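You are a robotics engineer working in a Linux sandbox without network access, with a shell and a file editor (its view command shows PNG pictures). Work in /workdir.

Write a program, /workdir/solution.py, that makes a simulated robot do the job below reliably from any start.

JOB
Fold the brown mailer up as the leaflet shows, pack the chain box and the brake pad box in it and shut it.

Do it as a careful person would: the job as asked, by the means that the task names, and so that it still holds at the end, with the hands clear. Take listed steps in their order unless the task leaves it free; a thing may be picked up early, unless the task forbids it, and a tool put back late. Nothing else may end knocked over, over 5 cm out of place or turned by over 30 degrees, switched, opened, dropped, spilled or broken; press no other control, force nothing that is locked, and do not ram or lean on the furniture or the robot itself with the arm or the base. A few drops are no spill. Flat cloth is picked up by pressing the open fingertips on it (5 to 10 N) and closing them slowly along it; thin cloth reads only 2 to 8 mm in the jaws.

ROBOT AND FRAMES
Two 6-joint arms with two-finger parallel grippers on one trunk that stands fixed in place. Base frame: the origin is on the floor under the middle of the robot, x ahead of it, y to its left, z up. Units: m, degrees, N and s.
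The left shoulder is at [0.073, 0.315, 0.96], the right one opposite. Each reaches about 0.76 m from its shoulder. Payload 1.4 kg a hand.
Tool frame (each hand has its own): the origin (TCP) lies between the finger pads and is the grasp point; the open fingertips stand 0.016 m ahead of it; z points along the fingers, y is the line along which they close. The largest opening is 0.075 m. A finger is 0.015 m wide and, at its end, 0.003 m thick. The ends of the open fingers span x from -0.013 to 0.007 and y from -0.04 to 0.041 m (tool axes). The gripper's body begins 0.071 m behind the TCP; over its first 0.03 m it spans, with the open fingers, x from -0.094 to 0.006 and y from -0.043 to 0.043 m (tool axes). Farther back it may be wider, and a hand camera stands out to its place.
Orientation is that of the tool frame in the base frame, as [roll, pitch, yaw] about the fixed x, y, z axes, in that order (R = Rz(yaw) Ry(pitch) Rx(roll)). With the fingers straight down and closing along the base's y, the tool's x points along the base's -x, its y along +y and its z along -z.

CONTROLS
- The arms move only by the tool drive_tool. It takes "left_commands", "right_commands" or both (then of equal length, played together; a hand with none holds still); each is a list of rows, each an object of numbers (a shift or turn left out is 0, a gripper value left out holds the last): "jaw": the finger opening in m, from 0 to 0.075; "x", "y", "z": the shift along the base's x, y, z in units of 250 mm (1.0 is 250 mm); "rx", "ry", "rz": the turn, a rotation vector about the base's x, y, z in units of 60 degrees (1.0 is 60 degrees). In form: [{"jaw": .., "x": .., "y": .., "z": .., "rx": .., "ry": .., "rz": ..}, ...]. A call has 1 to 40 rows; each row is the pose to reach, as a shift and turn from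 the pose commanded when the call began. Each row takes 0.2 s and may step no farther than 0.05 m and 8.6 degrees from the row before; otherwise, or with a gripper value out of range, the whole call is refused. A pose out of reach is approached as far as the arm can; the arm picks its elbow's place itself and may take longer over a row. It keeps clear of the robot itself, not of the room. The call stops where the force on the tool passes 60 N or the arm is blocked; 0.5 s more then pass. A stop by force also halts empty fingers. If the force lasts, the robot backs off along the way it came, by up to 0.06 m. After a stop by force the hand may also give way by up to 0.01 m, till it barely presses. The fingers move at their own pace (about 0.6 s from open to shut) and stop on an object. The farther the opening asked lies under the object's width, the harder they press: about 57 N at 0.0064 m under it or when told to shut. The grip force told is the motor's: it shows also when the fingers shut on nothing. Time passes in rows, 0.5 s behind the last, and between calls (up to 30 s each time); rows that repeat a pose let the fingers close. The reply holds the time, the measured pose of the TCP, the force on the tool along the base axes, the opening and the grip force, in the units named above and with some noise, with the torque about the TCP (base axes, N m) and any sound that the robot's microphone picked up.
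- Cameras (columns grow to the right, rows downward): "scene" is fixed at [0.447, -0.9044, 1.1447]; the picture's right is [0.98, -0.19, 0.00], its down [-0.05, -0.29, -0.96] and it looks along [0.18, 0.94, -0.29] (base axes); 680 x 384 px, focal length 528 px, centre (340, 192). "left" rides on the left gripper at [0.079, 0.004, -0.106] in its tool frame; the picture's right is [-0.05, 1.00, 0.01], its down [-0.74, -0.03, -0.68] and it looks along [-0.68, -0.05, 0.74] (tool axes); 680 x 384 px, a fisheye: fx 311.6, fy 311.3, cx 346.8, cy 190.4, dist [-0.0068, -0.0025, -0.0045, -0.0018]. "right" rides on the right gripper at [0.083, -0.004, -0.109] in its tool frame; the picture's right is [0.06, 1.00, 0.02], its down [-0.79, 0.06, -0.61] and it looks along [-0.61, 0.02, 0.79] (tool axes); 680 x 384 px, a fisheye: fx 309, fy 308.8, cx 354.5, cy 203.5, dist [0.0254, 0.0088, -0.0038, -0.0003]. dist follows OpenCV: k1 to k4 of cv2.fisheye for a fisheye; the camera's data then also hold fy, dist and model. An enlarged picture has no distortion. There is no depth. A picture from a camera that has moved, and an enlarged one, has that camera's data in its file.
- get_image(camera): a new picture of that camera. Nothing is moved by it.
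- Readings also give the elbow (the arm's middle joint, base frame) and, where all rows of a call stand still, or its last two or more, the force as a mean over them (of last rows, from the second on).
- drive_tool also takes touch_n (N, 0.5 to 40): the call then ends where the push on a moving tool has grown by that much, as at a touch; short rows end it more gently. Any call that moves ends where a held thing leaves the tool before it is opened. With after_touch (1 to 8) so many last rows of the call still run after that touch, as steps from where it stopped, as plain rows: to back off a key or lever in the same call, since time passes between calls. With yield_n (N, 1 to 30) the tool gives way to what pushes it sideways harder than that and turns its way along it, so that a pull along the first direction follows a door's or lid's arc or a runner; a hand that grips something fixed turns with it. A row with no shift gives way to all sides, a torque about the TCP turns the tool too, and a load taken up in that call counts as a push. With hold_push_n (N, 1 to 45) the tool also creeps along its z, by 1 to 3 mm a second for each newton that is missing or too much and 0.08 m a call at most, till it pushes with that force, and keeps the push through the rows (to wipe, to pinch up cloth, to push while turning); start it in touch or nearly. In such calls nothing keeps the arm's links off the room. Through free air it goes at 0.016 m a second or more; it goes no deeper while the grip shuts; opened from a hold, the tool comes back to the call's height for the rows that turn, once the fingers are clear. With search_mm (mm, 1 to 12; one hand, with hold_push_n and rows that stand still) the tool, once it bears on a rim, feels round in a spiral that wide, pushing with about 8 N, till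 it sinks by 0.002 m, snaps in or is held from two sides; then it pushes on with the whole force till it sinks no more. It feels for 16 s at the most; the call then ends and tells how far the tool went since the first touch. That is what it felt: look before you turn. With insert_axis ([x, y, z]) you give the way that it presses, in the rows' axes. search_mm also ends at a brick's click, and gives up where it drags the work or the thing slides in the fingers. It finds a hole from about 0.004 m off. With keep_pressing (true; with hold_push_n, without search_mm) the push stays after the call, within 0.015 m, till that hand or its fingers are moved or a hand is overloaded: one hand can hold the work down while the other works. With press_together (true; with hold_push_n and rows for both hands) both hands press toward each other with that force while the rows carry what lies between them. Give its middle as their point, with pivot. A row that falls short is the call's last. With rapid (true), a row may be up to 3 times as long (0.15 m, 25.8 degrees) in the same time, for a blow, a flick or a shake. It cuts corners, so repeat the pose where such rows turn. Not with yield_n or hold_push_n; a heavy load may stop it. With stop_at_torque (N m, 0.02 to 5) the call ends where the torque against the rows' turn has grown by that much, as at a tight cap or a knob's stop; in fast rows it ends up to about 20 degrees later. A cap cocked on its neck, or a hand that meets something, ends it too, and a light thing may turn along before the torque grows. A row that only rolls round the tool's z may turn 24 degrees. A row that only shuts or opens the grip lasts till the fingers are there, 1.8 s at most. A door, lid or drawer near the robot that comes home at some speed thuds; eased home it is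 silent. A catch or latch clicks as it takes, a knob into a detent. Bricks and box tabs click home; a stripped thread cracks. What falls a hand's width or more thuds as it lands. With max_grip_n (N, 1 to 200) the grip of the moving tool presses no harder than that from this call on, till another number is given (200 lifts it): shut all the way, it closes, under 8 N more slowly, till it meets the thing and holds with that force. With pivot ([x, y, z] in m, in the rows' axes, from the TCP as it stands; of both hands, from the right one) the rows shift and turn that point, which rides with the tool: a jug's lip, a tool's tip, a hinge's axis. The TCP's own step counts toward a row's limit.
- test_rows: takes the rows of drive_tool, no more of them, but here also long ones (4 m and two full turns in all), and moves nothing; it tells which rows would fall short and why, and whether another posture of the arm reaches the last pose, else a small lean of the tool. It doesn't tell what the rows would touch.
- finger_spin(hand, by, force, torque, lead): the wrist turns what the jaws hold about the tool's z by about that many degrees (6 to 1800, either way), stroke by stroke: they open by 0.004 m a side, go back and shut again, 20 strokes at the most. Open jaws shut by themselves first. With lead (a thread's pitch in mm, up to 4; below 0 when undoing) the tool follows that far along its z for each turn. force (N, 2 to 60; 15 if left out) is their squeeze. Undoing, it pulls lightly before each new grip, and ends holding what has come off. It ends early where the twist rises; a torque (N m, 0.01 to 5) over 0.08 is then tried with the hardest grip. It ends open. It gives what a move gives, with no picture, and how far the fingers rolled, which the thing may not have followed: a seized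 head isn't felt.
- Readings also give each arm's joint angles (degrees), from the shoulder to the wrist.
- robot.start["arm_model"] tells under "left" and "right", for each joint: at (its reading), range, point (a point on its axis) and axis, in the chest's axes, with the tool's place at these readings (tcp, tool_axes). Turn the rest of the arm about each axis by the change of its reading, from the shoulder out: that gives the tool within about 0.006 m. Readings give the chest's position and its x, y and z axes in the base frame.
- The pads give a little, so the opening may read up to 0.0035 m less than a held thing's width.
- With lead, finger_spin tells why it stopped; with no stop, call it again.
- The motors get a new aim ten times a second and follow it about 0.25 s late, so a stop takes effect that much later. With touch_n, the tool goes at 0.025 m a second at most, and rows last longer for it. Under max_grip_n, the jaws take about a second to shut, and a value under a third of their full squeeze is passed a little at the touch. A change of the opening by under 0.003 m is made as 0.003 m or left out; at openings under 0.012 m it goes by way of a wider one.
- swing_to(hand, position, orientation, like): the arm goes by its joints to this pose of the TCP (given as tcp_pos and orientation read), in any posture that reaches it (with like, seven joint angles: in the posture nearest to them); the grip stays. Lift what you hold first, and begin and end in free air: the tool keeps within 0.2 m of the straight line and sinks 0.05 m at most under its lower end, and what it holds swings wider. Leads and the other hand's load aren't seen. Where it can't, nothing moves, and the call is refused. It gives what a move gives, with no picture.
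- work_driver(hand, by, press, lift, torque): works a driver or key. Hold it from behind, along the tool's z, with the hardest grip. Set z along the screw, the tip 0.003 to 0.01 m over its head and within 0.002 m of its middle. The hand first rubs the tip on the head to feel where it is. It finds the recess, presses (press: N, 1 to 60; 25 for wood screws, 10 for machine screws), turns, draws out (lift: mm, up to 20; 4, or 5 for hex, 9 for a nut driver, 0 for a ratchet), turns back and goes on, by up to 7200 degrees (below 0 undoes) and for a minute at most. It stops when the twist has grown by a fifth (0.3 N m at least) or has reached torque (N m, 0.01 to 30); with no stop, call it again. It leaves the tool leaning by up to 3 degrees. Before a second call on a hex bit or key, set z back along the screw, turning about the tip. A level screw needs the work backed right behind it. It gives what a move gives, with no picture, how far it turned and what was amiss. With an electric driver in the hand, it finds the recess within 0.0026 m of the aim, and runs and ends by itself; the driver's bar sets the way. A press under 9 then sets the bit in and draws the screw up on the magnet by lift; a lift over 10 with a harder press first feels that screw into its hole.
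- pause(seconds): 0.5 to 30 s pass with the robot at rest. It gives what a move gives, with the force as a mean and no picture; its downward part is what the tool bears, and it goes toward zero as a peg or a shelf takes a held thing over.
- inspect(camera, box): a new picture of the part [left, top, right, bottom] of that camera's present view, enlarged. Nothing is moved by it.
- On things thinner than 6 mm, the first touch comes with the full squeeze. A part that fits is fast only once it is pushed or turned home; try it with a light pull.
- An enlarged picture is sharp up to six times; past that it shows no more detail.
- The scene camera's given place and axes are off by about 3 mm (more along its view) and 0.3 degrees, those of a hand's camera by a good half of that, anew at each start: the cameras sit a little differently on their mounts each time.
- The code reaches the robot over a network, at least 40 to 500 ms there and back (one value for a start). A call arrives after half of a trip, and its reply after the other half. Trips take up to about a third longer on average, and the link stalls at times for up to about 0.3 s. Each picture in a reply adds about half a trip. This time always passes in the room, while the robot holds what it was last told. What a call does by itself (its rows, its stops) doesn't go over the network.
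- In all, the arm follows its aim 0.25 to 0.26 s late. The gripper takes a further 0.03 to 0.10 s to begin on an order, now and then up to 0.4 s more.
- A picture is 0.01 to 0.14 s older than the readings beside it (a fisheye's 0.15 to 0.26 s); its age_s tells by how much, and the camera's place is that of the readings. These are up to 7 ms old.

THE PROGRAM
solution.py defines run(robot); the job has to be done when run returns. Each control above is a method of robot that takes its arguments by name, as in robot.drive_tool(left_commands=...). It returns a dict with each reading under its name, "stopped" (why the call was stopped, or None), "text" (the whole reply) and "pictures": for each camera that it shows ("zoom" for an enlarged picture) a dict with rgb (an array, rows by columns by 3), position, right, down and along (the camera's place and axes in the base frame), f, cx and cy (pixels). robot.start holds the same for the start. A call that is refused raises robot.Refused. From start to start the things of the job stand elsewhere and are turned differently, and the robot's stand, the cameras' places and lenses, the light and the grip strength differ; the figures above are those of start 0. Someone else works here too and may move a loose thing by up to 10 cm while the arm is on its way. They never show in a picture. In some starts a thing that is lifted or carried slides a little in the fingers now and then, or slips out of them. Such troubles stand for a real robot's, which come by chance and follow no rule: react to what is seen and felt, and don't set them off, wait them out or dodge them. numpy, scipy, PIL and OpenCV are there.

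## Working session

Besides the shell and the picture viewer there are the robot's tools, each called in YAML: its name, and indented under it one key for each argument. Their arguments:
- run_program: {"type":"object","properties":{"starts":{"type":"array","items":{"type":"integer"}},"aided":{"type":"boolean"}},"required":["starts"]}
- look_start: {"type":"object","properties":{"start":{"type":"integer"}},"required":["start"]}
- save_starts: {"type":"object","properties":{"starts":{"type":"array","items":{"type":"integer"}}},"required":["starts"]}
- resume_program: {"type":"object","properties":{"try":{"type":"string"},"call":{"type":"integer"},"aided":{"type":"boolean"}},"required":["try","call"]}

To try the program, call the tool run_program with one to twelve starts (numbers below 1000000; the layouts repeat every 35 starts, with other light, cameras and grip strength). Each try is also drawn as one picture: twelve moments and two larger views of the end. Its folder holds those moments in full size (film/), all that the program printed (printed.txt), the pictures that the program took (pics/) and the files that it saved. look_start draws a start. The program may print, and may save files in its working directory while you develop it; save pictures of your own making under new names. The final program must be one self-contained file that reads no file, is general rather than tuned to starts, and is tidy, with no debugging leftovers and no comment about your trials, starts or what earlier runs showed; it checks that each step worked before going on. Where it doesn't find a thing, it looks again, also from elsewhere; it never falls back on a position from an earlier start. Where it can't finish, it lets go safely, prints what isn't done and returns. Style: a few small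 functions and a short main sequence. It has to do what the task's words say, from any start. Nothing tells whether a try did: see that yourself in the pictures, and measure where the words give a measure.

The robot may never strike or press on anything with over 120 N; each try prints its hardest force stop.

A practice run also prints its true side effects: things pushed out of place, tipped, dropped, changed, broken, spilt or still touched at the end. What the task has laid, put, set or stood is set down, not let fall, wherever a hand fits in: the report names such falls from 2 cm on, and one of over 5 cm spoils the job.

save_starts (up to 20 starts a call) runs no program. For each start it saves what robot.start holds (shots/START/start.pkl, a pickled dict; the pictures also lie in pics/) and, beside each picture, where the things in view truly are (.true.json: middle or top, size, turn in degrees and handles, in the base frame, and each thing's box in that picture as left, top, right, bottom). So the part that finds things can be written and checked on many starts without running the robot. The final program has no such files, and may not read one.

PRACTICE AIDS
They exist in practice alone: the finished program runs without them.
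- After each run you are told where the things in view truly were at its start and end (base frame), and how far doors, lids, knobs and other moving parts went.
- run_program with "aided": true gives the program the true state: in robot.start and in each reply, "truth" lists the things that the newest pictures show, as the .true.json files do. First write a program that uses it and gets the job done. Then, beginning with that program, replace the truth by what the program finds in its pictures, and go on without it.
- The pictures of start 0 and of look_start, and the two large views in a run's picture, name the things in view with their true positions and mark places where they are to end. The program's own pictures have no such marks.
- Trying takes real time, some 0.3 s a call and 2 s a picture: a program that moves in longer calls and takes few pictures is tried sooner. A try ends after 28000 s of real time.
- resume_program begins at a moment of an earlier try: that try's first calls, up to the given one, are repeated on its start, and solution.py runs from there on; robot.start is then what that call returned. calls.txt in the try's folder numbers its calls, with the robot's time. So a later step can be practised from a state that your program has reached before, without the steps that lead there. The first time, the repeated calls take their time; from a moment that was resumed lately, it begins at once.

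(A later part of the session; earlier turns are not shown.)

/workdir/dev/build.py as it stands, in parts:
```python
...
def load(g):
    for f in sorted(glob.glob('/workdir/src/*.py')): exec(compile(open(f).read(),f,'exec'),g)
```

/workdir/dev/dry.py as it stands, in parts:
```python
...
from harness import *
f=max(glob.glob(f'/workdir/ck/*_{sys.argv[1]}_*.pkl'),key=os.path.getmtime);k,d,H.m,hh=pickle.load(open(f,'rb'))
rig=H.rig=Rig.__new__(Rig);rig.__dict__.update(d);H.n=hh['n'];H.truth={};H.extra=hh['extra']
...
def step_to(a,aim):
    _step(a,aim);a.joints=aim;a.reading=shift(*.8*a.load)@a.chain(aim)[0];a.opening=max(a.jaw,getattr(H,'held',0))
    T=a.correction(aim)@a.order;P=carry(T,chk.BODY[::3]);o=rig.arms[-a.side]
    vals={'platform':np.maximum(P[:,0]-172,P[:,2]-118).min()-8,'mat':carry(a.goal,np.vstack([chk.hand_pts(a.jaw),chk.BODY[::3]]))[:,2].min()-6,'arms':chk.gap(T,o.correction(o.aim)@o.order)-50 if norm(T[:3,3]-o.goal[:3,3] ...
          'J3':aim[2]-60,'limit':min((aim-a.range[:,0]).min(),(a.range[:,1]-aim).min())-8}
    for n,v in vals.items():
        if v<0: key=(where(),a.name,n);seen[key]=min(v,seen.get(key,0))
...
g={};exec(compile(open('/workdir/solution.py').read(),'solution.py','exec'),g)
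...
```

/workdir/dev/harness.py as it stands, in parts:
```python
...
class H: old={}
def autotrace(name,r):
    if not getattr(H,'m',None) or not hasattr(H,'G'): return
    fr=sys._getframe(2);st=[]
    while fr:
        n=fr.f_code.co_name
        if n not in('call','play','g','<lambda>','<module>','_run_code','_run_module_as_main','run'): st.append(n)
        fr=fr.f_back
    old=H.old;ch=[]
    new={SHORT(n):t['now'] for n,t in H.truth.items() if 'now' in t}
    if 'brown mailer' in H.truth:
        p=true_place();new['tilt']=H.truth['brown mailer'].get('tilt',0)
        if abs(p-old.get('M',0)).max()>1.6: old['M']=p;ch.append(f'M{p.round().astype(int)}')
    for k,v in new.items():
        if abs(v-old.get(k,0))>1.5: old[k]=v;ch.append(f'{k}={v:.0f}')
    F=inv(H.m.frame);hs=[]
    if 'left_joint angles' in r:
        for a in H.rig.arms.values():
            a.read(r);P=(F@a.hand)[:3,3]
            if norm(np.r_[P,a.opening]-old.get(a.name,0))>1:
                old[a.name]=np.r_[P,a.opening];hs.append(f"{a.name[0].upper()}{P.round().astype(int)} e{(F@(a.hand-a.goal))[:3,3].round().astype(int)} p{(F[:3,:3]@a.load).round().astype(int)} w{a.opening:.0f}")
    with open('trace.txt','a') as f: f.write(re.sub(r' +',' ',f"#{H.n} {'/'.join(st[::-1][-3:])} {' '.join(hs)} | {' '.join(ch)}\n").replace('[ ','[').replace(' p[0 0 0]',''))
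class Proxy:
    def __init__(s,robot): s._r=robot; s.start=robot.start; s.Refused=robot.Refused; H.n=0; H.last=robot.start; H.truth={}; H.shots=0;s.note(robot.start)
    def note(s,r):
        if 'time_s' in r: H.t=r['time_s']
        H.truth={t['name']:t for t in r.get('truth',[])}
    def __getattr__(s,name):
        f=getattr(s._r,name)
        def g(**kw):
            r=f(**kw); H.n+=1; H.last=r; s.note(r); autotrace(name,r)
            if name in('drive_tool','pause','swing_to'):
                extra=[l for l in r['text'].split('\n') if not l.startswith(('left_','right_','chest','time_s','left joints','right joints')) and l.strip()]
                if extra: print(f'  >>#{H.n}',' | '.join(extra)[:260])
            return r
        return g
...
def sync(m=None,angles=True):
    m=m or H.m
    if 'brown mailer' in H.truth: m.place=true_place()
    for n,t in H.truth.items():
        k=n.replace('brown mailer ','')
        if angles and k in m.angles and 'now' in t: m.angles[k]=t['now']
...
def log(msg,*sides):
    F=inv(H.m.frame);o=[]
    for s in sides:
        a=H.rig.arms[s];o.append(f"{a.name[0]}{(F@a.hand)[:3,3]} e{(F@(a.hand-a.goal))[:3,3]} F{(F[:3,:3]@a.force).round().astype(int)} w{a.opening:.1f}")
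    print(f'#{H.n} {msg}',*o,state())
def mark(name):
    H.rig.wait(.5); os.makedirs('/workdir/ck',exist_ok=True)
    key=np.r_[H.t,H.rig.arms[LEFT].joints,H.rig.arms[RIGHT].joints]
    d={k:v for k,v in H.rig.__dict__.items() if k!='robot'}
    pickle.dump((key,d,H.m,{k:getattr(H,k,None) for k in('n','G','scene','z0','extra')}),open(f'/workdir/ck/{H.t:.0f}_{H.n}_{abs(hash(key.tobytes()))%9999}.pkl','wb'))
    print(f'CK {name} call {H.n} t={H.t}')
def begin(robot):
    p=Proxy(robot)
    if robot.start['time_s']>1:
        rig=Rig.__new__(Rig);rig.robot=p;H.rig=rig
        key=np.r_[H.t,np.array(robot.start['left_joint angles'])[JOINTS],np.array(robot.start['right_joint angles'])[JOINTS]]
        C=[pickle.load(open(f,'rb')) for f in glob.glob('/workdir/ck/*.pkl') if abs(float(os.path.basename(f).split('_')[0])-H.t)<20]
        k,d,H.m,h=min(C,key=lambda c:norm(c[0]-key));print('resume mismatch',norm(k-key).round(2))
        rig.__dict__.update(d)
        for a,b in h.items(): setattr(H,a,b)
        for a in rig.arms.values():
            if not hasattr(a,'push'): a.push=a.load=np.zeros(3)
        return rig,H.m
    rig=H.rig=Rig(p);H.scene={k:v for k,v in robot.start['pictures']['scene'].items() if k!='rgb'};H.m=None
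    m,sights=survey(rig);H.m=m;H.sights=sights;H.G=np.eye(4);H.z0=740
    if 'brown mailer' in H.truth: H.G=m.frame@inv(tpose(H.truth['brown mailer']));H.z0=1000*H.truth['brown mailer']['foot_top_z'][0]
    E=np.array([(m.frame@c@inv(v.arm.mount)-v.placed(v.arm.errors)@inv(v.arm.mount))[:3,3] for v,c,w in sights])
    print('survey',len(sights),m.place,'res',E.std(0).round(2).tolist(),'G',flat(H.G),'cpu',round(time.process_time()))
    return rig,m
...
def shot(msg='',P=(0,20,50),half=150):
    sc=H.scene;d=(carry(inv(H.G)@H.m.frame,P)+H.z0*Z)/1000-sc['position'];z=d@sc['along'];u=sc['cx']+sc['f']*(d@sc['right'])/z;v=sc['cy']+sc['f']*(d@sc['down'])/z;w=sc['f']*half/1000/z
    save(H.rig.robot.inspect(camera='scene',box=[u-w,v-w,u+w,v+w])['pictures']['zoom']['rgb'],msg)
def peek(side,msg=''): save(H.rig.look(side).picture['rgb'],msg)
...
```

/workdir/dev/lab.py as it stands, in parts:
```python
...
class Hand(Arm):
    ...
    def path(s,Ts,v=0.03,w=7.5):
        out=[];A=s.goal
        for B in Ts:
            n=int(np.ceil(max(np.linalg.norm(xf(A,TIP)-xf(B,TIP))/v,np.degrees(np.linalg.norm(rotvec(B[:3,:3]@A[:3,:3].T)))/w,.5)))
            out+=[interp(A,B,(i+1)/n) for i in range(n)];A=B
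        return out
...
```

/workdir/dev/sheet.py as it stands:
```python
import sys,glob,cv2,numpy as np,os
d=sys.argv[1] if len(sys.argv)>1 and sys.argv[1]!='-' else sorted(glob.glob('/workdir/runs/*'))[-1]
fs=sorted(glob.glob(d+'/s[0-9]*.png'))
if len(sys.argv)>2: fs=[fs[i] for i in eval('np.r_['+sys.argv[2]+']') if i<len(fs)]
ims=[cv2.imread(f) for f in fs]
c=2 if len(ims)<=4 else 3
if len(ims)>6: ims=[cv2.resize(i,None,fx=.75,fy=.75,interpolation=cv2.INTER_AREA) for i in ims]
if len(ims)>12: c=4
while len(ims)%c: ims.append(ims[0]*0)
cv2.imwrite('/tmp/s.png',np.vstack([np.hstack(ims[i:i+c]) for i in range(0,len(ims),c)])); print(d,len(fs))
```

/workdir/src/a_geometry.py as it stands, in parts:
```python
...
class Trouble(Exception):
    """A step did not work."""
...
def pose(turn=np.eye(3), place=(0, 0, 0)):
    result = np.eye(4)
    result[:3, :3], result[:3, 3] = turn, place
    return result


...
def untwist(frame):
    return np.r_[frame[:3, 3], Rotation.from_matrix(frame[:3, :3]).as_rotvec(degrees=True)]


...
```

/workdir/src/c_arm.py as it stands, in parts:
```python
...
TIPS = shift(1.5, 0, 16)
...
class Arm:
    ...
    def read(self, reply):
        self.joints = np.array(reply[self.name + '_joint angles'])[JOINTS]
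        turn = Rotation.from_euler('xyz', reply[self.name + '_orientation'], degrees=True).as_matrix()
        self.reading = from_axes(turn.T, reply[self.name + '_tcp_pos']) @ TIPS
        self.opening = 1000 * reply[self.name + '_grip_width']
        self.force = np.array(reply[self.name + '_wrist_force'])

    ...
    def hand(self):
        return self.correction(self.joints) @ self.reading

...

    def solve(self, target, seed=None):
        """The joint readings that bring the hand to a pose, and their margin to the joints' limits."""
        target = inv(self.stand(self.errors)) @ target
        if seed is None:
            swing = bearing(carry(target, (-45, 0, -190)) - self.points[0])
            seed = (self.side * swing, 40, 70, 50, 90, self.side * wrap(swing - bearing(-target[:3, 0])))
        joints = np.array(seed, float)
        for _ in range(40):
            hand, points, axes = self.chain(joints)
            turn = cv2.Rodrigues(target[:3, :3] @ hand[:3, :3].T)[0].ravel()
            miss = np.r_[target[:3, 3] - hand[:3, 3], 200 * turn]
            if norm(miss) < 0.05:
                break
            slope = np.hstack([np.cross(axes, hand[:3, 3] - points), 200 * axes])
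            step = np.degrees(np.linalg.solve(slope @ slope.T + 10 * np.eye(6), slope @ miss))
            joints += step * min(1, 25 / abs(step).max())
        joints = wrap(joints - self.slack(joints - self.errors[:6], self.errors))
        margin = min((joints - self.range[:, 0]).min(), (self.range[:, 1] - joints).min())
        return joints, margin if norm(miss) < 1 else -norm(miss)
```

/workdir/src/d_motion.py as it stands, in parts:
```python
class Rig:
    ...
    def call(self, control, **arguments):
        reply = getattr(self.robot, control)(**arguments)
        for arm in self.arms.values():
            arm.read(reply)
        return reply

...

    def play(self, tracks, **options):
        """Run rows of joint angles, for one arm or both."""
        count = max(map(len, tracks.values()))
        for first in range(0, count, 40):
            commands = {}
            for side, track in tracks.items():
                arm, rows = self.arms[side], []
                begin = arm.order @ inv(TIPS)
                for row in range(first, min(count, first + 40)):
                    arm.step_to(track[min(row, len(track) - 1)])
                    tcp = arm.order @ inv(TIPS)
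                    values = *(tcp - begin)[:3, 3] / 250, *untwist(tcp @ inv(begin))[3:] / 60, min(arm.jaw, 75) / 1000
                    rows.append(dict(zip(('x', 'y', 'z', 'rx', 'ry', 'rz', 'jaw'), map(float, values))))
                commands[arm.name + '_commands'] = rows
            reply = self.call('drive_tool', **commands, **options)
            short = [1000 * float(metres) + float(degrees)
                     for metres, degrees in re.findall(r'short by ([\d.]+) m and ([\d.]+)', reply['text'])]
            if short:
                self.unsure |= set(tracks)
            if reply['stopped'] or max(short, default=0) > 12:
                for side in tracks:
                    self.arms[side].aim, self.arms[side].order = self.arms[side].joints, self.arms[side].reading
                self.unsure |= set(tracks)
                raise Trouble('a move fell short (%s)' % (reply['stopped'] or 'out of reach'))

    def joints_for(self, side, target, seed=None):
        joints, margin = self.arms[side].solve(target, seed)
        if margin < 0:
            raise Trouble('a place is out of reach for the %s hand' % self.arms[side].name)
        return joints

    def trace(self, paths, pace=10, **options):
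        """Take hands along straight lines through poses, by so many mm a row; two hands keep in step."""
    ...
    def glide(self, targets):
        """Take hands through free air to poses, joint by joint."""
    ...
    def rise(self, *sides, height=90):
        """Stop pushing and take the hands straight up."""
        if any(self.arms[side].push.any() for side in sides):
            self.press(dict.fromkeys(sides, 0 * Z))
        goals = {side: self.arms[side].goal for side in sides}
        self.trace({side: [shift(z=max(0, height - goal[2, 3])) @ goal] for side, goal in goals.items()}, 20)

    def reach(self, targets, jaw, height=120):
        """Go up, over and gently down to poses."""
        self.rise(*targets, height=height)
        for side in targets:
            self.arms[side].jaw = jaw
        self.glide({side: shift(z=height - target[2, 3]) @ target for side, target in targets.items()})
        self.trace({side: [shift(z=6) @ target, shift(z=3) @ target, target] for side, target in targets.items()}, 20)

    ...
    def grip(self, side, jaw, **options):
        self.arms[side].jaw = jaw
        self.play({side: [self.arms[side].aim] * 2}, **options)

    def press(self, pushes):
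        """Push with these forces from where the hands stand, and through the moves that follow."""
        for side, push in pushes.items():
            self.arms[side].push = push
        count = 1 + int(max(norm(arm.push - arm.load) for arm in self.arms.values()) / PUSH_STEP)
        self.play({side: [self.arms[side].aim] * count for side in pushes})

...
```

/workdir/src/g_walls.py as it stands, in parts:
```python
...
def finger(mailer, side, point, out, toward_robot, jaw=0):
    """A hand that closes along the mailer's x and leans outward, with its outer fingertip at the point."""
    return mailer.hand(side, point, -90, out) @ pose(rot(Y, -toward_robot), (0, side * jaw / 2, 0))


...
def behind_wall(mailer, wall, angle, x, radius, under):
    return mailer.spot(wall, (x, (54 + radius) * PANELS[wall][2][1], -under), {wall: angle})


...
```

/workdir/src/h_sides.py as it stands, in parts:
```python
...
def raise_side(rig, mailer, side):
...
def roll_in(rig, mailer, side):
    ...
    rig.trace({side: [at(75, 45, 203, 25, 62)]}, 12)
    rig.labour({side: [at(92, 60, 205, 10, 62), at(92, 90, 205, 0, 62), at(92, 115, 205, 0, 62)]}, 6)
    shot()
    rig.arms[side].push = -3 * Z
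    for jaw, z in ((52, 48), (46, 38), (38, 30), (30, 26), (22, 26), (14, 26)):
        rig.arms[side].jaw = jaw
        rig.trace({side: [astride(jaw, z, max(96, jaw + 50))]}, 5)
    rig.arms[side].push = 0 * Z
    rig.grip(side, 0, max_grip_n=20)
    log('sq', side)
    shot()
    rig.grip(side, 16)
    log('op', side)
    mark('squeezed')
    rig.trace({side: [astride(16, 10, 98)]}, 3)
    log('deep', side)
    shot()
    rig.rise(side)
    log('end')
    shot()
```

```bash
cd /workdir
python - <<'EOF'
s=open('src/d_motion.py').read()
a=s.index('    def play(');b=s.index('    def joints_for')
s=s[:a]+'''    def play(self, tracks, **options):
        """Run rows of joint angles, for one arm or both."""
        count = max(map(len, tracks.values()))
        for first in range(0, count, 40):
            rows = range(first, min(count, first + 40))
            commands = {self.arms[side].name + '_commands': self.arms[side].rows([track[min(row, len(track) - 1)] for row in rows])
                        for side, track in tracks.items()}
            reply = self.call('drive_tool', **commands, **options)
            stopped, short = reply['stopped'], re.findall(r'short by ([\\d.]+) m and ([\\d.]+)', reply['text'])
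            if short:
                self.unsure |= set(tracks)
            if stopped:
                for arm in self.arms.values():
                    arm.order = arm.reading
            if stopped and 'left the tool' in stopped:
                done = first + int(re.search(r'\\d+|$', stopped)[0] or len(rows)) - 1
                rest = {side: track[min(done, len(track) - 1):] for side, track in tracks.items()}
                return self.play({**{side: [arm.aim] for side, arm in self.arms.items()}, **rest}, **{**options, 'rapid': True})
            if stopped or any(1000 * float(metres) + float(degrees) > 12 for metres, degrees in short):
                for side in tracks:
                    self.arms[side].aim, self.arms[side].order = self.arms[side].joints, self.arms[side].reading
                raise Trouble('a move fell short (%s)' % (stopped or 'out of reach'))

'''+s[b:]
open('src/d_motion.py','w').write(s)
s=open('src/c_arm.py').read()
s=s.replace('''    def solve(self''','''    def rows(self, aims):
        """The rows of one call that lead through these aims."""
        begin, rows = self.order @ inv(TIPS), []
        for aim in aims:
            self.step_to(aim)
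            tcp = self.order @ inv(TIPS)
            values = *(tcp - begin)[:3, 3] / 250, *untwist(tcp @ inv(begin))[3:] / 60, min(self.jaw, 75) / 1000
            rows.append(dict(zip(('x', 'y', 'z', 'rx', 'ry', 'rz', 'jaw'), map(float, values))))
        return rows

    def solve(self''')
open('src/c_arm.py','w').write(s)
s=open('dev/harness.py').read()
s=s.replace("autotrace(name,r)\n            if name","autotrace(name,r); autock(r)\n            if name")
s=s.replace("class Proxy:",'''def autock(r):
    if not getattr(H,'m',None) or not hasattr(H,'G') or 'left_joint angles' not in r: return
    for a in H.rig.arms.values(): a.read(r)
    key=np.r_[H.t,H.rig.arms[LEFT].joints,H.rig.arms[RIGHT].joints]
    d={k:v for k,v in H.rig.__dict__.items() if k!='robot'}
    with open('ck.pkl','ab') as f: pickle.dump((key,d,H.m,{k:getattr(H,k,None) for k in('n','G','scene','z0','extra','old')}),f)
def stream(f):
    with open(f,'rb') as g:
        while g.peek(1): yield pickle.load(g)
class Proxy:''')
s=s.replace("        k,d,H.m,h=min(C","""        for f in sorted(glob.glob('/workdir/runs/*/ck.pkl'))[::-1]:
            if any(norm(c[0]-key)<.2 for c in C): break
            C+=[c for c in stream(f) if abs(c[0][0]-H.t)<5]
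        k,d,H.m,h=min(C""")
a=s.index('def mark(');b=s.index('def begin(')
s=s[:a]+"def mark(name): print(f'CK {name} call {H.n} t={H.t}')\n"+s[b:]
s=s.replace("if extra: print(","if extra: open('trace.txt','a').write(f'#{H.n} x >> '+' | '.join(extra)[:160]+'\\n');print(")
open('dev/harness.py','w').write(s)
s=open('dev/dry.py').read()
s=s.replace("f=max(glob.glob(f'/workdir/ck/*_{sys.argv[1]}_*.pkl'),key=os.path.getmtime);k,d,H.m,hh=pickle.load(open(f,'rb'))",
"""if '/' in sys.argv[1]:
    r,c=sys.argv[1].split('/');k,d,H.m,hh=[e for e in stream(glob.glob(f'/workdir/runs/{r}*/ck.pkl')[0]) if e[3]['n']<=int(c)][-1]
else: f=max(glob.glob(f'/workdir/ck/*_{sys.argv[1]}_*.pkl'),key=os.path.getmtime);k,d,H.m,hh=pickle.load(open(f,'rb'))""")
open('dev/dry.py','w').write(s)
s=open('src/h_sides.py').read()
a=s.index("    rig.grip(side, 0, max_grip_n=20)")
s=s[:a]+'''    rig.grip(side, 0, max_grip_n=20)
    shot()
    rig.press({side: -10 * Z})
    rig.press({side: 0 * Z})
    rig.grip(side, 0, max_grip_n=200)
    rig.press({side: -20 * Z})
    rig.press({side: 0 * Z})
    shot()
    rig.grip(side, 16)
    rig.grip(side, 24)
    log('end')
'''
open('src/h_sides.py','w').write(s)
EOF
cat > solution.py <<'EOF'
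import sys;sys.path.insert(0,'/workdir/dev')
from harness import *
def run(robot):
    rig,m=begin(robot);L,R=rig.arms[LEFT],rig.arms[RIGHT];rig.talk=0
    S=lambda:sync(angles=False)
    S()
    rig.reach({RIGHT:m.hand(RIGHT,(75,-80,45),0,44,-45)},0,90)
    rig.trace({RIGHT:[m.hand(RIGHT,(75,y,45),0,44,-45) for y in(-57,)]},5)
    rig.trace({RIGHT:[m.hand(RIGHT,(75,y,45),0,44,-45) for y in(-75,)]},5)
    S();raise_side(rig,m,RIGHT)
    S();roll_in(rig,m,RIGHT)
    mark('rolled')
EOF
python dev/dry.py 190
```

```text
calls 226
```

resume_program:
  try: "049_start1"
  call: 190
  aided: true

```text
start 1: the program ran to its end; ended at 462 s after 40 calls; force stops 0; side effects: wm box is still touched; wm box right inner is still touched; picture: runs/050_start1/film.png
truly, at the start (base frame, m): brown mailer middle [0.404, -0.023, 0.743], turned -88.0 degrees; chain box middle [0.486, 0.253, 0.751], turned 136.0 degrees; brown mailer inside top [0.408, -0.022, 0.744], turned -88.0 degrees; brake pad box middle [0.362, -0.309, 0.75], turned 136.0 degrees; brown mailer left front ear middle [0.315, 0.088, 0.743], turned to -0.0 degrees (shut 90.0, open 0.0); brown mailer right front ear middle [0.324, -0.14, 0.743], turned to -0.0 degrees (shut 90.0, open 0.0); brown mailer right wall top middle [0.41, -0.182, 0.743], turned to 0.0 degrees (shut 90.0, open 0.0); brown mailer right inner wall middle [0.411, -0.217, 0.743], turned to 0.0 degrees (shut 90.0, open 0.0); brown mailer left outer wall middle [0.399, 0.102, 0.743], turned to -0.0 degrees (shut 90.0, open 0.0); brown mailer right outer wall middle [0.409, -0.147, 0.743], turned to -0.0 degrees (shut 90.0, open 0.0); brown mailer left wall top middle [0.398, 0.137, 0.743], turned to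 0.0 degrees (shut 90.0, open 0.0); brown mailer front wall middle [0.319, -0.026, 0.743], turned to 0.0 degrees (shut 90.0, open 0.0); brown mailer left inner wall middle [0.396, 0.171, 0.743], turned to 0.0 degrees (shut 90.0, open 0.0); brown mailer left back ear middle [0.483, 0.094, 0.743], turned to 0.0 degrees (shut 90.0, open 0.0); brown mailer right back ear middle [0.492, -0.133, 0.743], turned to 0.0 degrees (shut 90.0, open 0.0); brown mailer back wall middle [0.489, -0.019, 0.743], turned to -0.0 degrees (shut 90.0, open 0.0)
truly, at the end (base frame, m): brown mailer middle [0.411, -0.024, 0.743], turned -87.0 degrees; chain box middle [0.486, 0.253, 0.751], turned 136.0 degrees; brown mailer inside top [0.415, -0.023, 0.744], turned -87.0 degrees; brake pad box middle [0.362, -0.309, 0.75], turned 136.0 degrees; brown mailer right inner wall middle [0.415, -0.104, 0.78], turned to 112.0 degrees (shut 90.0, open 0.0); brown mailer right front ear middle [0.383, -0.115, 0.775], turned to 89.4 degrees (shut 90.0, open 0.0); brown mailer right outer wall middle [0.416, -0.117, 0.775], turned to 89.6 degrees (shut 90.0, open 0.0); brown mailer right wall top middle [0.415, -0.114, 0.808], turned to 53.2 degrees (shut 90.0, open 0.0); brown mailer left outer wall middle [0.405, 0.101, 0.743], turned to 0.1 degrees (shut 90.0, open 0.0); brown mailer right back ear middle [0.451, -0.112, 0.777], turned to 89.4 degrees (shut 90.0, open 0.0); brown mailer left back ear middle [0.465, 0.093, 0.772], turned to -1.1 degrees (shut 90.0, open 0.0); brown mailer left front ear middle [0.345, 0.087, 0.772], turned to -10.7 degrees (shut 90.0, open 0.0); brown mailer left wall top middle [0.403, 0.136, 0.743], turned to -0.2 degrees (shut 90.0, open 0.0); brown mailer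 front wall middle [0.355, -0.026, 0.774], turned to 85.6 degrees (shut 90.0, open 0.0); brown mailer back wall middle [0.47, -0.021, 0.774], turned to 80.3 degrees (shut 90.0, open 0.0); brown mailer right lid wing middle [0.479, -0.124, 0.858], turned to 24.3 degrees (shut 90.0, open 0.0)
truly, parts that move: brown mailer left front ear turns from 90 (shut) to 0 (open) degrees: -0 at the start, -23.5 to -0 on the way, -10.7 at the end; brown mailer right front ear turns from 90 (shut) to 0 (open) degrees: -0 at the start, -23.5 to 145.6 on the way, 89.4 at the end; brown mailer right wall top turns from 90 (shut) to 0 (open) degrees: 0 at the start, 0 to 65.2 on the way, 53.2 at the end; brown mailer right inner wall turns from 90 (shut) to 0 (open) degrees: 0 at the start, 0 to 122.6 on the way, 112 at the end; brown mailer left outer wall turns from 90 (shut) to 0 (open) degrees: -0 at the start, -0 to 3.4 on the way, 0.1 at the end; brown mailer right outer wall turns from 90 (shut) to 0 (open) degrees: -0 at the start, -0.1 to 90.5 on the way, 89.6 at the end; brown mailer left wall top turns from 90 (shut) to 0 (open) degrees: 0 at the start, -0.3 to 3.6 on the way, -0.2 at the end; brown mailer front wall turns from 90 (shut) to 0 (open) degrees: 0 at the start, 0 to 144.9 on the way, 85.6 at the end
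resume mismatch 0.0
#203 up M[-3.   0.1  1. ] bw=77 fw=86 lbe=-1 lfe=-11 l=1 riw=16 rwt=5
  >>#219 stopped in row 1 (right hand): the held thing left the tool; the commanded pose is now the measured one
#230 end M[1.1 0.9 0. ] bw=80 fw=86 lbe=-1 lfe=-11 rbe=89 rfe=89 riw=112 rlw=24 row=90 rwt=53
CK rolled call 230 t=462.1
```

```bash
cd /workdir; dev/tr 192 197;dev/tr 215; python dev/sheet.py - 1:3
```

```text
#192 R[76 -81 89] e[1 -1 -1] w0 | rbe=84
#193 R[76 -81 45] e[1 -1 0] w0 | 
#194 R[75 -59 44] e[0 -2 -1] w0 | fw=86
#195 R[76 -75 44] e[0 0 0] w0 | 
#196 R[77 -77 89] e[2 -1 -1] w0 | 
#197 R[208 0 90] e[0 1 0] w40 | rlw=24
#215 R[74 -11 38] e[1 -1 0] p[0 0 -3] w46 | riw=68 row=88 rbe=89
#216 R[78 -11 29] e[1 -1 -1] p[0 0 -3] w39 | riw=84 row=90 rwt=60 rbe=92
#217 R[81 -11 24] e[0 -1 -2] p[0 0 -3] w30 | riw=96 rwt=58
#218 R[85 -11 24] e[0 -1 -2] p[0 0 -3] w22 | riw=106 rwt=56 rbe=90
#219 L[-67 0 3] e[0 -1 0] p[0 0 -28] w24 R[87 -11 24] e[-2 -1 -2] p[0 0 -3] w16 | riw=114 bw=78
#219 >> stopped in row 1 (right hand): the held thing left the tool; the commanded pose is now the measured one
#220 L[-74 -8 -9] e[-7 -9 -12] p[0 0 -28] w24 R[88 -11 24] e[-1 -1 -2] p[0 0 -3] w15 | 
#221 R[90 -11 25] e[1 -1 -1] w9 | riw=123
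#223 R[91 -13 23] e[2 -3 -3] p[0 0 -10] w9 | 
#224 R[89 -11 24] e[0 -1 -2] w9 | rwt=58
#225 | bw=80
#226 R[94 -17 19] e[5 -7 -7] p[0 0 -20] w9 | riw=120
#227 R[90 -11 24] e[1 -1 -2] w9 | 
#229 R[88 -11 25] e[-1 0 -1] w16 | riw=116 rwt=55
#230 R[88 -10 25] e[-1 0 -1] w24 | riw=112
/workdir/runs/050_start1 2
```

View /tmp/s.png

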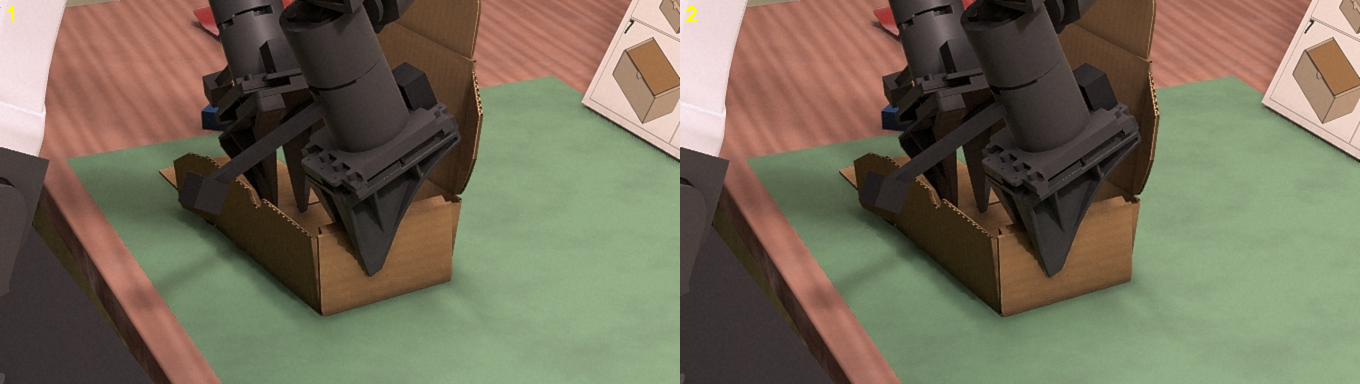

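```bash
cd /workdir; cat >> src/h_sides.py <<'EOF'


def square_lid(rig, mailer, side):
    """Pinch a wing flat with the lid, and leave the back wall upright."""
    def at(x, angle):
        return mailer.hand(side, behind_wall(mailer, BACK, angle, x, 125, -1.5), 0, 68)

    rig.rise(side, height=130)
    rig.arms[side].jaw = 75
    rig.glide({side: at(165, 86)})
    rig.trace({side: [at(62, 86)]}, 20)
    rig.grip(side, 0)
    rig.trace({side: [at(62, 90)]}, 3)
    shot()
    rig.grip(side, 60)
    rig.trace({side: [at(165, 88)]}, 20)
EOF
cat > solution.py <<'EOF'
import sys;sys.path.insert(0,'/workdir/dev')
from harness import *
def run(robot):
    rig,m=begin(robot);L,R=rig.arms[LEFT],rig.arms[RIGHT];rig.talk=0
    S=lambda:sync(angles=False)
    S();rig.trace({RIGHT:[m.hand(RIGHT,(165,-75,60),0,44,-45)]},25)
    square_lid(rig,m,RIGHT)
    S();raise_side(rig,m,RIGHT)
    S();roll_in(rig,m,RIGHT)
    mark('rolled')
EOF
python dev/dry.py 050/195
```

```text
calls 234
```

resume_program:
  try: "050_start1"
  call: 195
  aided: true

```text
start 1: the program ran to its end; ended at 475 s after 43 calls; force stops 0; side effects: wm box is still touched; picture: runs/051_start1/film.png
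truly, at the start (base frame, m): brown mailer middle [0.404, -0.023, 0.743], turned -88.0 degrees; chain box middle [0.486, 0.253, 0.751], turned 136.0 degrees; brown mailer inside top [0.408, -0.022, 0.744], turned -88.0 degrees; brake pad box middle [0.362, -0.309, 0.75], turned 136.0 degrees; brown mailer left front ear middle [0.315, 0.088, 0.743], turned to -0.0 degrees (shut 90.0, open 0.0); brown mailer right front ear middle [0.324, -0.14, 0.743], turned to -0.0 degrees (shut 90.0, open 0.0); brown mailer right wall top middle [0.41, -0.182, 0.743], turned to 0.0 degrees (shut 90.0, open 0.0); brown mailer right inner wall middle [0.411, -0.217, 0.743], turned to 0.0 degrees (shut 90.0, open 0.0); brown mailer left outer wall middle [0.399, 0.102, 0.743], turned to -0.0 degrees (shut 90.0, open 0.0); brown mailer right outer wall middle [0.409, -0.147, 0.743], turned to -0.0 degrees (shut 90.0, open 0.0); brown mailer left wall top middle [0.398, 0.137, 0.743], turned to 0.0 degrees (shut 90.0, open 0.0); brown mailer front wall middle [0.319, -0.026, 0.743], turned to 0.0 degrees (shut 90.0, open 0.0); brown mailer left inner wall middle [0.396, 0.171, 0.743], turned to 0.0 degrees (shut 90.0, open 0.0); brown mailer left back ear middle [0.483, 0.094, 0.743], turned to 0.0 degrees (shut 90.0, open 0.0); brown mailer right back ear middle [0.492, -0.133, 0.743], turned to 0.0 degrees (shut 90.0, open 0.0); brown mailer back wall middle [0.489, -0.019, 0.743], turned to -0.0 degrees (shut 90.0, open 0.0)
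truly, at the end (base frame, m): brown mailer middle [0.407, -0.024, 0.743], turned -89.0 degrees; chain box middle [0.486, 0.253, 0.751], turned 136.0 degrees; brown mailer inside top [0.411, -0.024, 0.744], turned -89.0 degrees; brake pad box middle [0.362, -0.309, 0.75], turned 136.0 degrees; brown mailer right inner wall middle [0.408, -0.11, 0.777], turned to 109.3 degrees (shut 90.0, open 0.0); brown mailer right outer wall middle [0.408, -0.117, 0.775], turned to 89.8 degrees (shut 90.0, open 0.0); brown mailer right front ear middle [0.376, -0.114, 0.775], turned to 89.5 degrees (shut 90.0, open 0.0); brown mailer right wall top middle [0.408, -0.114, 0.807], turned to 69.4 degrees (shut 90.0, open 0.0); brown mailer left outer wall middle [0.405, 0.101, 0.743], turned to 0.1 degrees (shut 90.0, open 0.0); brown mailer right back ear middle [0.442, -0.113, 0.775], turned to 89.5 degrees (shut 90.0, open 0.0); brown mailer left back ear middle [0.463, 0.091, 0.773], turned to -1.1 degrees (shut 90.0, open 0.0); brown mailer left front ear middle [0.345, 0.089, 0.772], turned to -10.7 degrees (shut 90.0, open 0.0); brown mailer left wall top middle [0.405, 0.136, 0.743], turned to -0.2 degrees (shut 90.0, open 0.0); brown mailer front wall middle [0.351, -0.025, 0.774], turned to 85.6 degrees (shut 90.0, open 0.0); brown mailer back wall middle [0.464, -0.023, 0.774], turned to 84.2 degrees (shut 90.0, open 0.0); brown mailer right lid wing middle [0.468, -0.127, 0.858], turned to 13.8 degrees (shut 90.0, open 0.0)
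truly, parts that move: brown mailer left front ear turns from 90 (shut) to 0 (open) degrees: -0 at the start, -10.7 to -0 on the way, -10.7 at the end; brown mailer right front ear turns from 90 (shut) to 0 (open) degrees: -0 at the start, -0 to 90.2 on the way, 89.5 at the end; brown mailer right wall top turns from 90 (shut) to 0 (open) degrees: 0 at the start, 0 to 92.7 on the way, 69.4 at the end; brown mailer right inner wall turns from 90 (shut) to 0 (open) degrees: 0 at the start, 0 to 110.3 on the way, 109.3 at the end; brown mailer left outer wall turns from 90 (shut) to 0 (open) degrees: -0 at the start, -0 to 0.1 on the way, 0.1 at the end; brown mailer right outer wall turns from 90 (shut) to 0 (open) degrees: -0 at the start, -0 to 90.4 on the way, 89.8 at the end; brown mailer left wall top turns from 90 (shut) to 0 (open) degrees: 0 at the start, -0.2 to 0 on the way, -0.2 at the end; brown mailer front wall turns from 90 (shut) to 0 (open) degrees: 0 at the start, 0 to 85.8 on the way, 85.6 at the end
resume mismatch 0.0
  >>#200 the left forearm leant on something, up to 5 N
  >>#201 the left forearm leant on something, up to 5 N
  >>#203 the left forearm leant on something, up to 4 N
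#212 up M[-3.  0.  1.] bw=84 fw=86 lbe=-1 lfe=-11 l=1 riw=11 rwt=6
#238 end M[-1.  0. -0.] bw=84 fw=86 lbe=-1 lfe=-11 rbe=90 rfe=90 riw=109 rlw=14 row=90 rwt=69
CK rolled call 238 t=475.0
```

```bash
cd /workdir; dev/tr | grep -v '| $'; python dev/sheet.py - 0,3
```

```text
#198 R[164 61 127] e[-1 -2 0] w75 | rlw=24
#200 L[-77 -10 -6] e[-7 -10 -10] p[0 0 -28] w24 R[61 62 122] e[-1 -1 -4] w2 | rlw=4 l=6 tf=-8 bw=83
#200 >> the left forearm leant on something, up to 5 N
#201 R[62 55 123] e[0 1 -3] w2 | M[399 -30 -90] l=4 tf=-10 bw=85
#201 >> the left forearm leant on something, up to 5 N
#203 R[62 56 122] e[0 2 -4] w60 | rlw=14 l=1 tf=-0
#203 >> the left forearm leant on something, up to 4 N
#210 R[196 -2 32] e[-1 -2 -2] p[-6 0 -2] w40 | riw=8 rwt=9 row=4
#211 L[-81 -10 -7] e[-9 -11 -10] p[0 0 -28] w24 R[182 0 58] e[10 0 -3] p[-4 0 0] w40 | M[399 -27 -89] riw=30 rwt=15 row=-0
#212 R[231 1 37] e[1 1 0] w40 | riw=11 rwt=6
#213 L[-78 -9 -7] e[-9 -11 -10] p[0 0 -28] w24 R[209 -7 5] e[9 4 -3] w0 | riw=13
#214 R[190 -3 30] e[8 7 -3] w0 | riw=25 rwt=16 row=4 bw=83
#215 R[163 -15 66] e[-2 -5 0] p[-2 -1 1] w0 | riw=19 rwt=13 row=34
#216 R[128 -13 95] e[-3 -3 0] p[-1 -1 1] w0 | row=60
#217 R[90 -9 108] e[-3 1 2] p[-1 0 1] w0 | row=80 rbe=88
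#218 R[119 -10 95] e[-3 0 2] p[0 0 1] w62 | rwt=11 rfe=88
#219 R[89 -10 89] e[6 0 -1] p[0 0 1] w62 | riw=28 rwt=27 row=90 rfe=90 rbe=90
#220 R[71 -9 75] e[-4 1 2] p[-2 0 1] w62 | rwt=55
#221 R[72 -9 57] e[-5 1 3] p[-1 -1 0] w62 | rwt=75
#223 R[74 -10 48] e[-2 1 0] p[0 0 -3] w52 | riw=38 rwt=80 row=86
#224 R[74 -10 38] e[1 0 0] p[0 0 -3] w46 | riw=43 rwt=89 row=88
#225 R[76 -10 32] e[-1 0 2] p[0 0 -3] w38 | riw=50
#226 R[80 -11 26] e[-1 -1 0] p[0 0 -3] w28 | riw=61 row=90 rwt=93 rbe=92
#227 R[84 -11 25] e[-2 -1 -1] p[0 0 -3] w23 | riw=72 rwt=90 rbe=89
#228 R[85 -12 26] e[-4 -2 0] p[0 0 -3] w15 | riw=98 rwt=73
#229 R[87 -10 26] e[-2 0 0] w11 | riw=108 rwt=69
#230 | riw=110
#231 R[89 -12 24] e[0 -2 -2] p[0 0 -10] w9 | rwt=70
/workdir/runs/051_start1 2
```

```bash
cd /workdir; dev/tr 229; tail -14 runs/051_start1/calls.txt | cut -c1-200
```

```text
#229 R[87 -10 26] e[-2 0 0] w11 | riw=108 rwt=69
#230 | riw=110
#231 R[89 -12 24] e[0 -2 -2] p[0 0 -10] w9 | rwt=70
#232 R[88 -11 25] e[-1 -1 -1] w9 | 
#234 R[91 -17 21] e[2 -7 -5] p[0 0 -20] w9 | 
#235 R[88 -10 26] e[-1 0 0] w9 | 
#237 R[88 -10 26] e[-1 0 0] w16 | 
#238 R[88 -10 26] e[-1 0 0] w25 | 
225 457.8 s drive_tool
226 458.8 s drive_tool
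227 460.2 s drive_tool
228 461.6 s drive_tool
229 462.7 s drive_tool
230 462.8 s inspect
231 464.6 s drive_tool
232 466.3 s drive_tool
233 467.4 s drive_tool
234 469.8 s drive_tool
235 472.3 s drive_tool
236 472.4 s inspect
237 473.8 s drive_tool
238 475.0 s drive_tool
```

View /tmp/s.png

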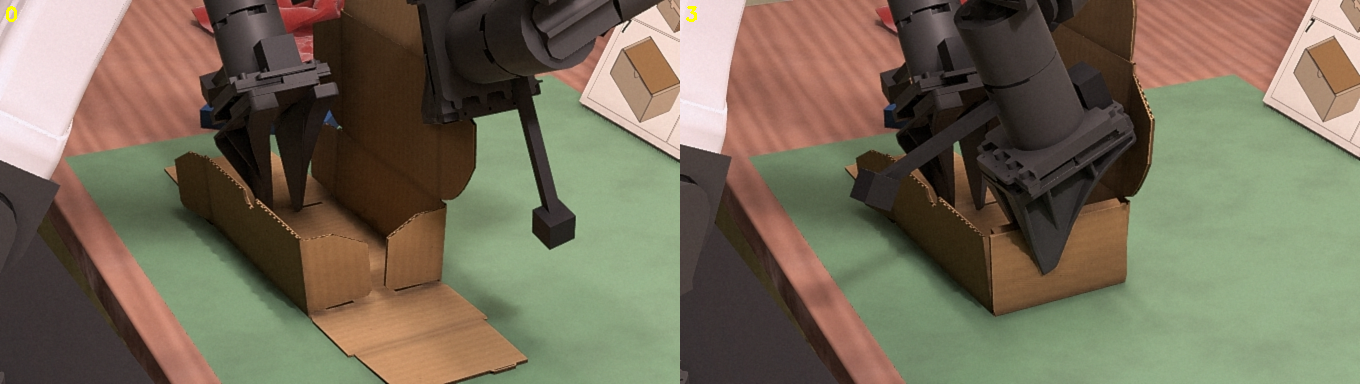

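```bash
cd /workdir
cat > solution.py <<'EOF'
import sys;sys.path.insert(0,'/workdir/dev')
from harness import *
def run(robot):
    rig,m=begin(robot);L,R=rig.arms[LEFT],rig.arms[RIGHT];rig.talk=0
    S=lambda:sync(angles=False)
    S();rig.rise(RIGHT,height=100);rig.trace({RIGHT:[finger(m,RIGHT,(50,-25,100),-8,22)]});peek(RIGHT)
    rig.reach({RIGHT:m.hand(RIGHT,(90,-5,68),0,22,-15)},40,90)
    for f in (5,10,20,30):
        rig.press({RIGHT:-f*Z});log(f,RIGHT)
    print([k for k in H.last if k not in('truth',)][-8:])
    rig.rise(RIGHT,height=100);log('off')
    R.jaw=75;rig.glide({RIGHT:finger(m,RIGHT,(50,-25,100),-8,22)});peek(RIGHT)
EOF
python dev/dry.py 051/238
```

```text
calls 247Traceback (most recent call last):
  File "/workdir/dev/dry.py", line 34, in <module>
    try: g['run'](None)
         ~~~~~~~~^^^^^^
  File "solution.py", line 10, in run
    print([k for k in H.last if k not in('truth',)][-8:])
                      ^^^^^^
AttributeError: type object 'H' has no attribute 'last'
```

resume_program:
  try: "051_start1"
  call: 238
  aided: true

```text
start 1: the program ran to its end; ended at 500 s after 16 calls; force stops 0; side effects: wm box is still touched; picture: runs/052_start1/film.png
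truly, at the start (base frame, m): brown mailer middle [0.404, -0.023, 0.743], turned -88.0 degrees; chain box middle [0.486, 0.253, 0.751], turned 136.0 degrees; brown mailer inside top [0.408, -0.022, 0.744], turned -88.0 degrees; brake pad box middle [0.362, -0.309, 0.75], turned 136.0 degrees; brown mailer left front ear middle [0.315, 0.088, 0.743], turned to -0.0 degrees (shut 90.0, open 0.0); brown mailer right front ear middle [0.324, -0.14, 0.743], turned to -0.0 degrees (shut 90.0, open 0.0); brown mailer right wall top middle [0.41, -0.182, 0.743], turned to 0.0 degrees (shut 90.0, open 0.0); brown mailer right inner wall middle [0.411, -0.217, 0.743], turned to 0.0 degrees (shut 90.0, open 0.0); brown mailer left outer wall middle [0.399, 0.102, 0.743], turned to -0.0 degrees (shut 90.0, open 0.0); brown mailer right outer wall middle [0.409, -0.147, 0.743], turned to -0.0 degrees (shut 90.0, open 0.0); brown mailer left wall top middle [0.398, 0.137, 0.743], turned to 0.0 degrees (shut 90.0, open 0.0); brown mailer front wall middle [0.319, -0.026, 0.743], turned to 0.0 degrees (shut 90.0, open 0.0); brown mailer left inner wall middle [0.396, 0.171, 0.743], turned to 0.0 degrees (shut 90.0, open 0.0); brown mailer left back ear middle [0.483, 0.094, 0.743], turned to 0.0 degrees (shut 90.0, open 0.0); brown mailer right back ear middle [0.492, -0.133, 0.743], turned to 0.0 degrees (shut 90.0, open 0.0); brown mailer back wall middle [0.489, -0.019, 0.743], turned to -0.0 degrees (shut 90.0, open 0.0)
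truly, at the end (base frame, m): brown mailer middle [0.402, -0.023, 0.743], turned -92.0 degrees; chain box middle [0.486, 0.253, 0.751], turned 136.0 degrees; brown mailer inside top [0.406, -0.024, 0.744], turned -92.0 degrees; brake pad box middle [0.362, -0.309, 0.75], turned 136.0 degrees; brown mailer left outer wall middle [0.407, 0.102, 0.743], turned to 0.0 degrees (shut 90.0, open 0.0); brown mailer left back ear middle [0.464, 0.088, 0.773], turned to -1.1 degrees (shut 90.0, open 0.0); brown mailer left front ear middle [0.346, 0.092, 0.772], turned to -10.7 degrees (shut 90.0, open 0.0); brown mailer right inner wall middle [0.397, -0.132, 0.82], turned to 28.1 degrees (shut 90.0, open 0.0); brown mailer left wall top middle [0.408, 0.136, 0.743], turned to -0.2 degrees (shut 90.0, open 0.0); brown mailer right front ear middle [0.365, -0.113, 0.775], turned to 86.6 degrees (shut 90.0, open 0.0); brown mailer right lid wing middle [0.46, -0.13, 0.858], turned to 13.8 degrees (shut 90.0, open 0.0); brown mailer front wall middle [0.345, -0.021, 0.774], turned to 85.6 degrees (shut 90.0, open 0.0); brown mailer back wall middle [0.459, -0.026, 0.774], turned to 83.4 degrees (shut 90.0, open 0.0); brown mailer lid middle [0.47, -0.026, 0.857], turned to -1.4 degrees (shut 90.0, open 0.0); brown mailer right wall top middle [0.396, -0.155, 0.795], turned to 56.3 degrees (shut 90.0, open 0.0); brown mailer right back ear middle [0.432, -0.117, 0.775], turned to 84.6 degrees (shut 90.0, open 0.0)
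truly, parts that move: brown mailer left front ear turns from 90 (shut) to 0 (open) degrees: -0 at the start, -10.7 to -0 on the way, -10.7 at the end; brown mailer right front ear turns from 90 (shut) to 0 (open) degrees: -0 at the start, -0 to 90.5 on the way, 86.6 at the end; brown mailer right wall top turns from 90 (shut) to 0 (open) degrees: 0 at the start, 0 to 100.9 on the way, 56.3 at the end; brown mailer right inner wall turns from 90 (shut) to 0 (open) degrees: 0 at the start, 0 to 110.3 on the way, 28.1 at the end; brown mailer left outer wall turns from 90 (shut) to 0 (open) degrees: -0 at the start, -0 to 0.1 on the way, 0 at the end; brown mailer right outer wall turns from 90 (shut) to 0 (open) degrees: -0 at the start, -0 to 90.4 on the way, 55.1 at the end; brown mailer left wall top turns from 90 (shut) to 0 (open) degrees: 0 at the start, -0.2 to 0 on the way, -0.2 at the end; brown mailer front wall turns from 90 (shut) to 0 (open) degrees: 0 at the start, 0 to 85.8 on the way, 85.6 at the end
resume mismatch 0.0
#246 5 r[90.3 -4.6 69.9] e[0.3 0.4 1.9] F[ 1 -1  8] w40.2 M[ 0.  0. -0.] bw=84 fw=86 lbe=-1 lfe=-11 rbe=88 rfe=89 riw=58 rlw=14 row=84 rwt=68
#247 10 r[90.6 -6.2 67.8] e[ 0.6 -1.1 -0.2] F[ 1  2 17] w40.2 M[ 0.  0. -0.] bw=84 fw=86 lbe=-1 lfe=-11 rbe=88 rfe=88 riw=36 rlw=14 row=83 rwt=79
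#248 20 r[ 94.2 -10.4  63.4] e[ 4.1 -5.3 -4.6] F[ 0  1 23] w40.2 M[ 0.  0. -0.] bw=84 fw=86 lbe=-1 lfe=-11 rbe=88 rfe=88 riw=11 rlw=14 row=82 rwt=91
#249 30 r[132.5 -27.5  46.5] e[ 42.4 -22.5 -21.5] F[ 4  4 10] w40.2 M[-1.1 -5.  -3. ] bw=87 fw=86 lbe=-1 lfe=-11 rbe=80 rfe=87 riw=19 rlw=14 row=34 rwt=101
['right_grip_width', 'right_grasp_force', 'right_joint angles', 'right_elbow', "right joints allow a turn about the tool's z of", 'chest position', 'chest axes', 'pictures']
#251 off M[-1.1 -5.  -3. ] bw=83 fw=86 lbe=-1 lfe=-11 rbe=85 rfe=87 riw=24 rlw=14 row=55 rwt=59
```

```bash
cd /workdir; dev/tr | grep -v '| $'; python dev/sheet.py - 0:2
```

```text
#245 R[90 -4 71] e[0 1 3] w41 | rwt=58 riw=65 row=86
#246 R[90 -5 70] e[0 0 2] p[0 0 -5] w40 | rwt=68 riw=58 row=84
#247 R[91 -6 68] e[1 -1 0] p[0 0 -10] w40 | rwt=79 riw=36 rfe=88
#248 R[94 -10 63] e[4 -5 -5] p[0 0 -20] w40 | rwt=91 riw=11 row=82
#249 R[132 -28 46] e[42 -22 -21] p[0 0 -30] w40 | M[394 -25 -92] rwt=101 riw=19 row=34 rfe=87 rbe=80 bw=87
#250 L[-79 -10 -7] e[-11 -12 -10] p[0 0 -28] w24 R[100 -23 65] e[10 -18 -3] w41 | rwt=87 riw=21 row=68 rfe=90 rbe=91 bw=86
#251 R[90 -6 98] e[0 -1 -2] w41 | riw=24 rwt=59 rbe=85 row=55 rfe=87 bw=83
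#252 R[50 -24 99] e[0 1 -1] w75 | riw=28 l=-1 rwt=56
/workdir/runs/052_start1 2
```

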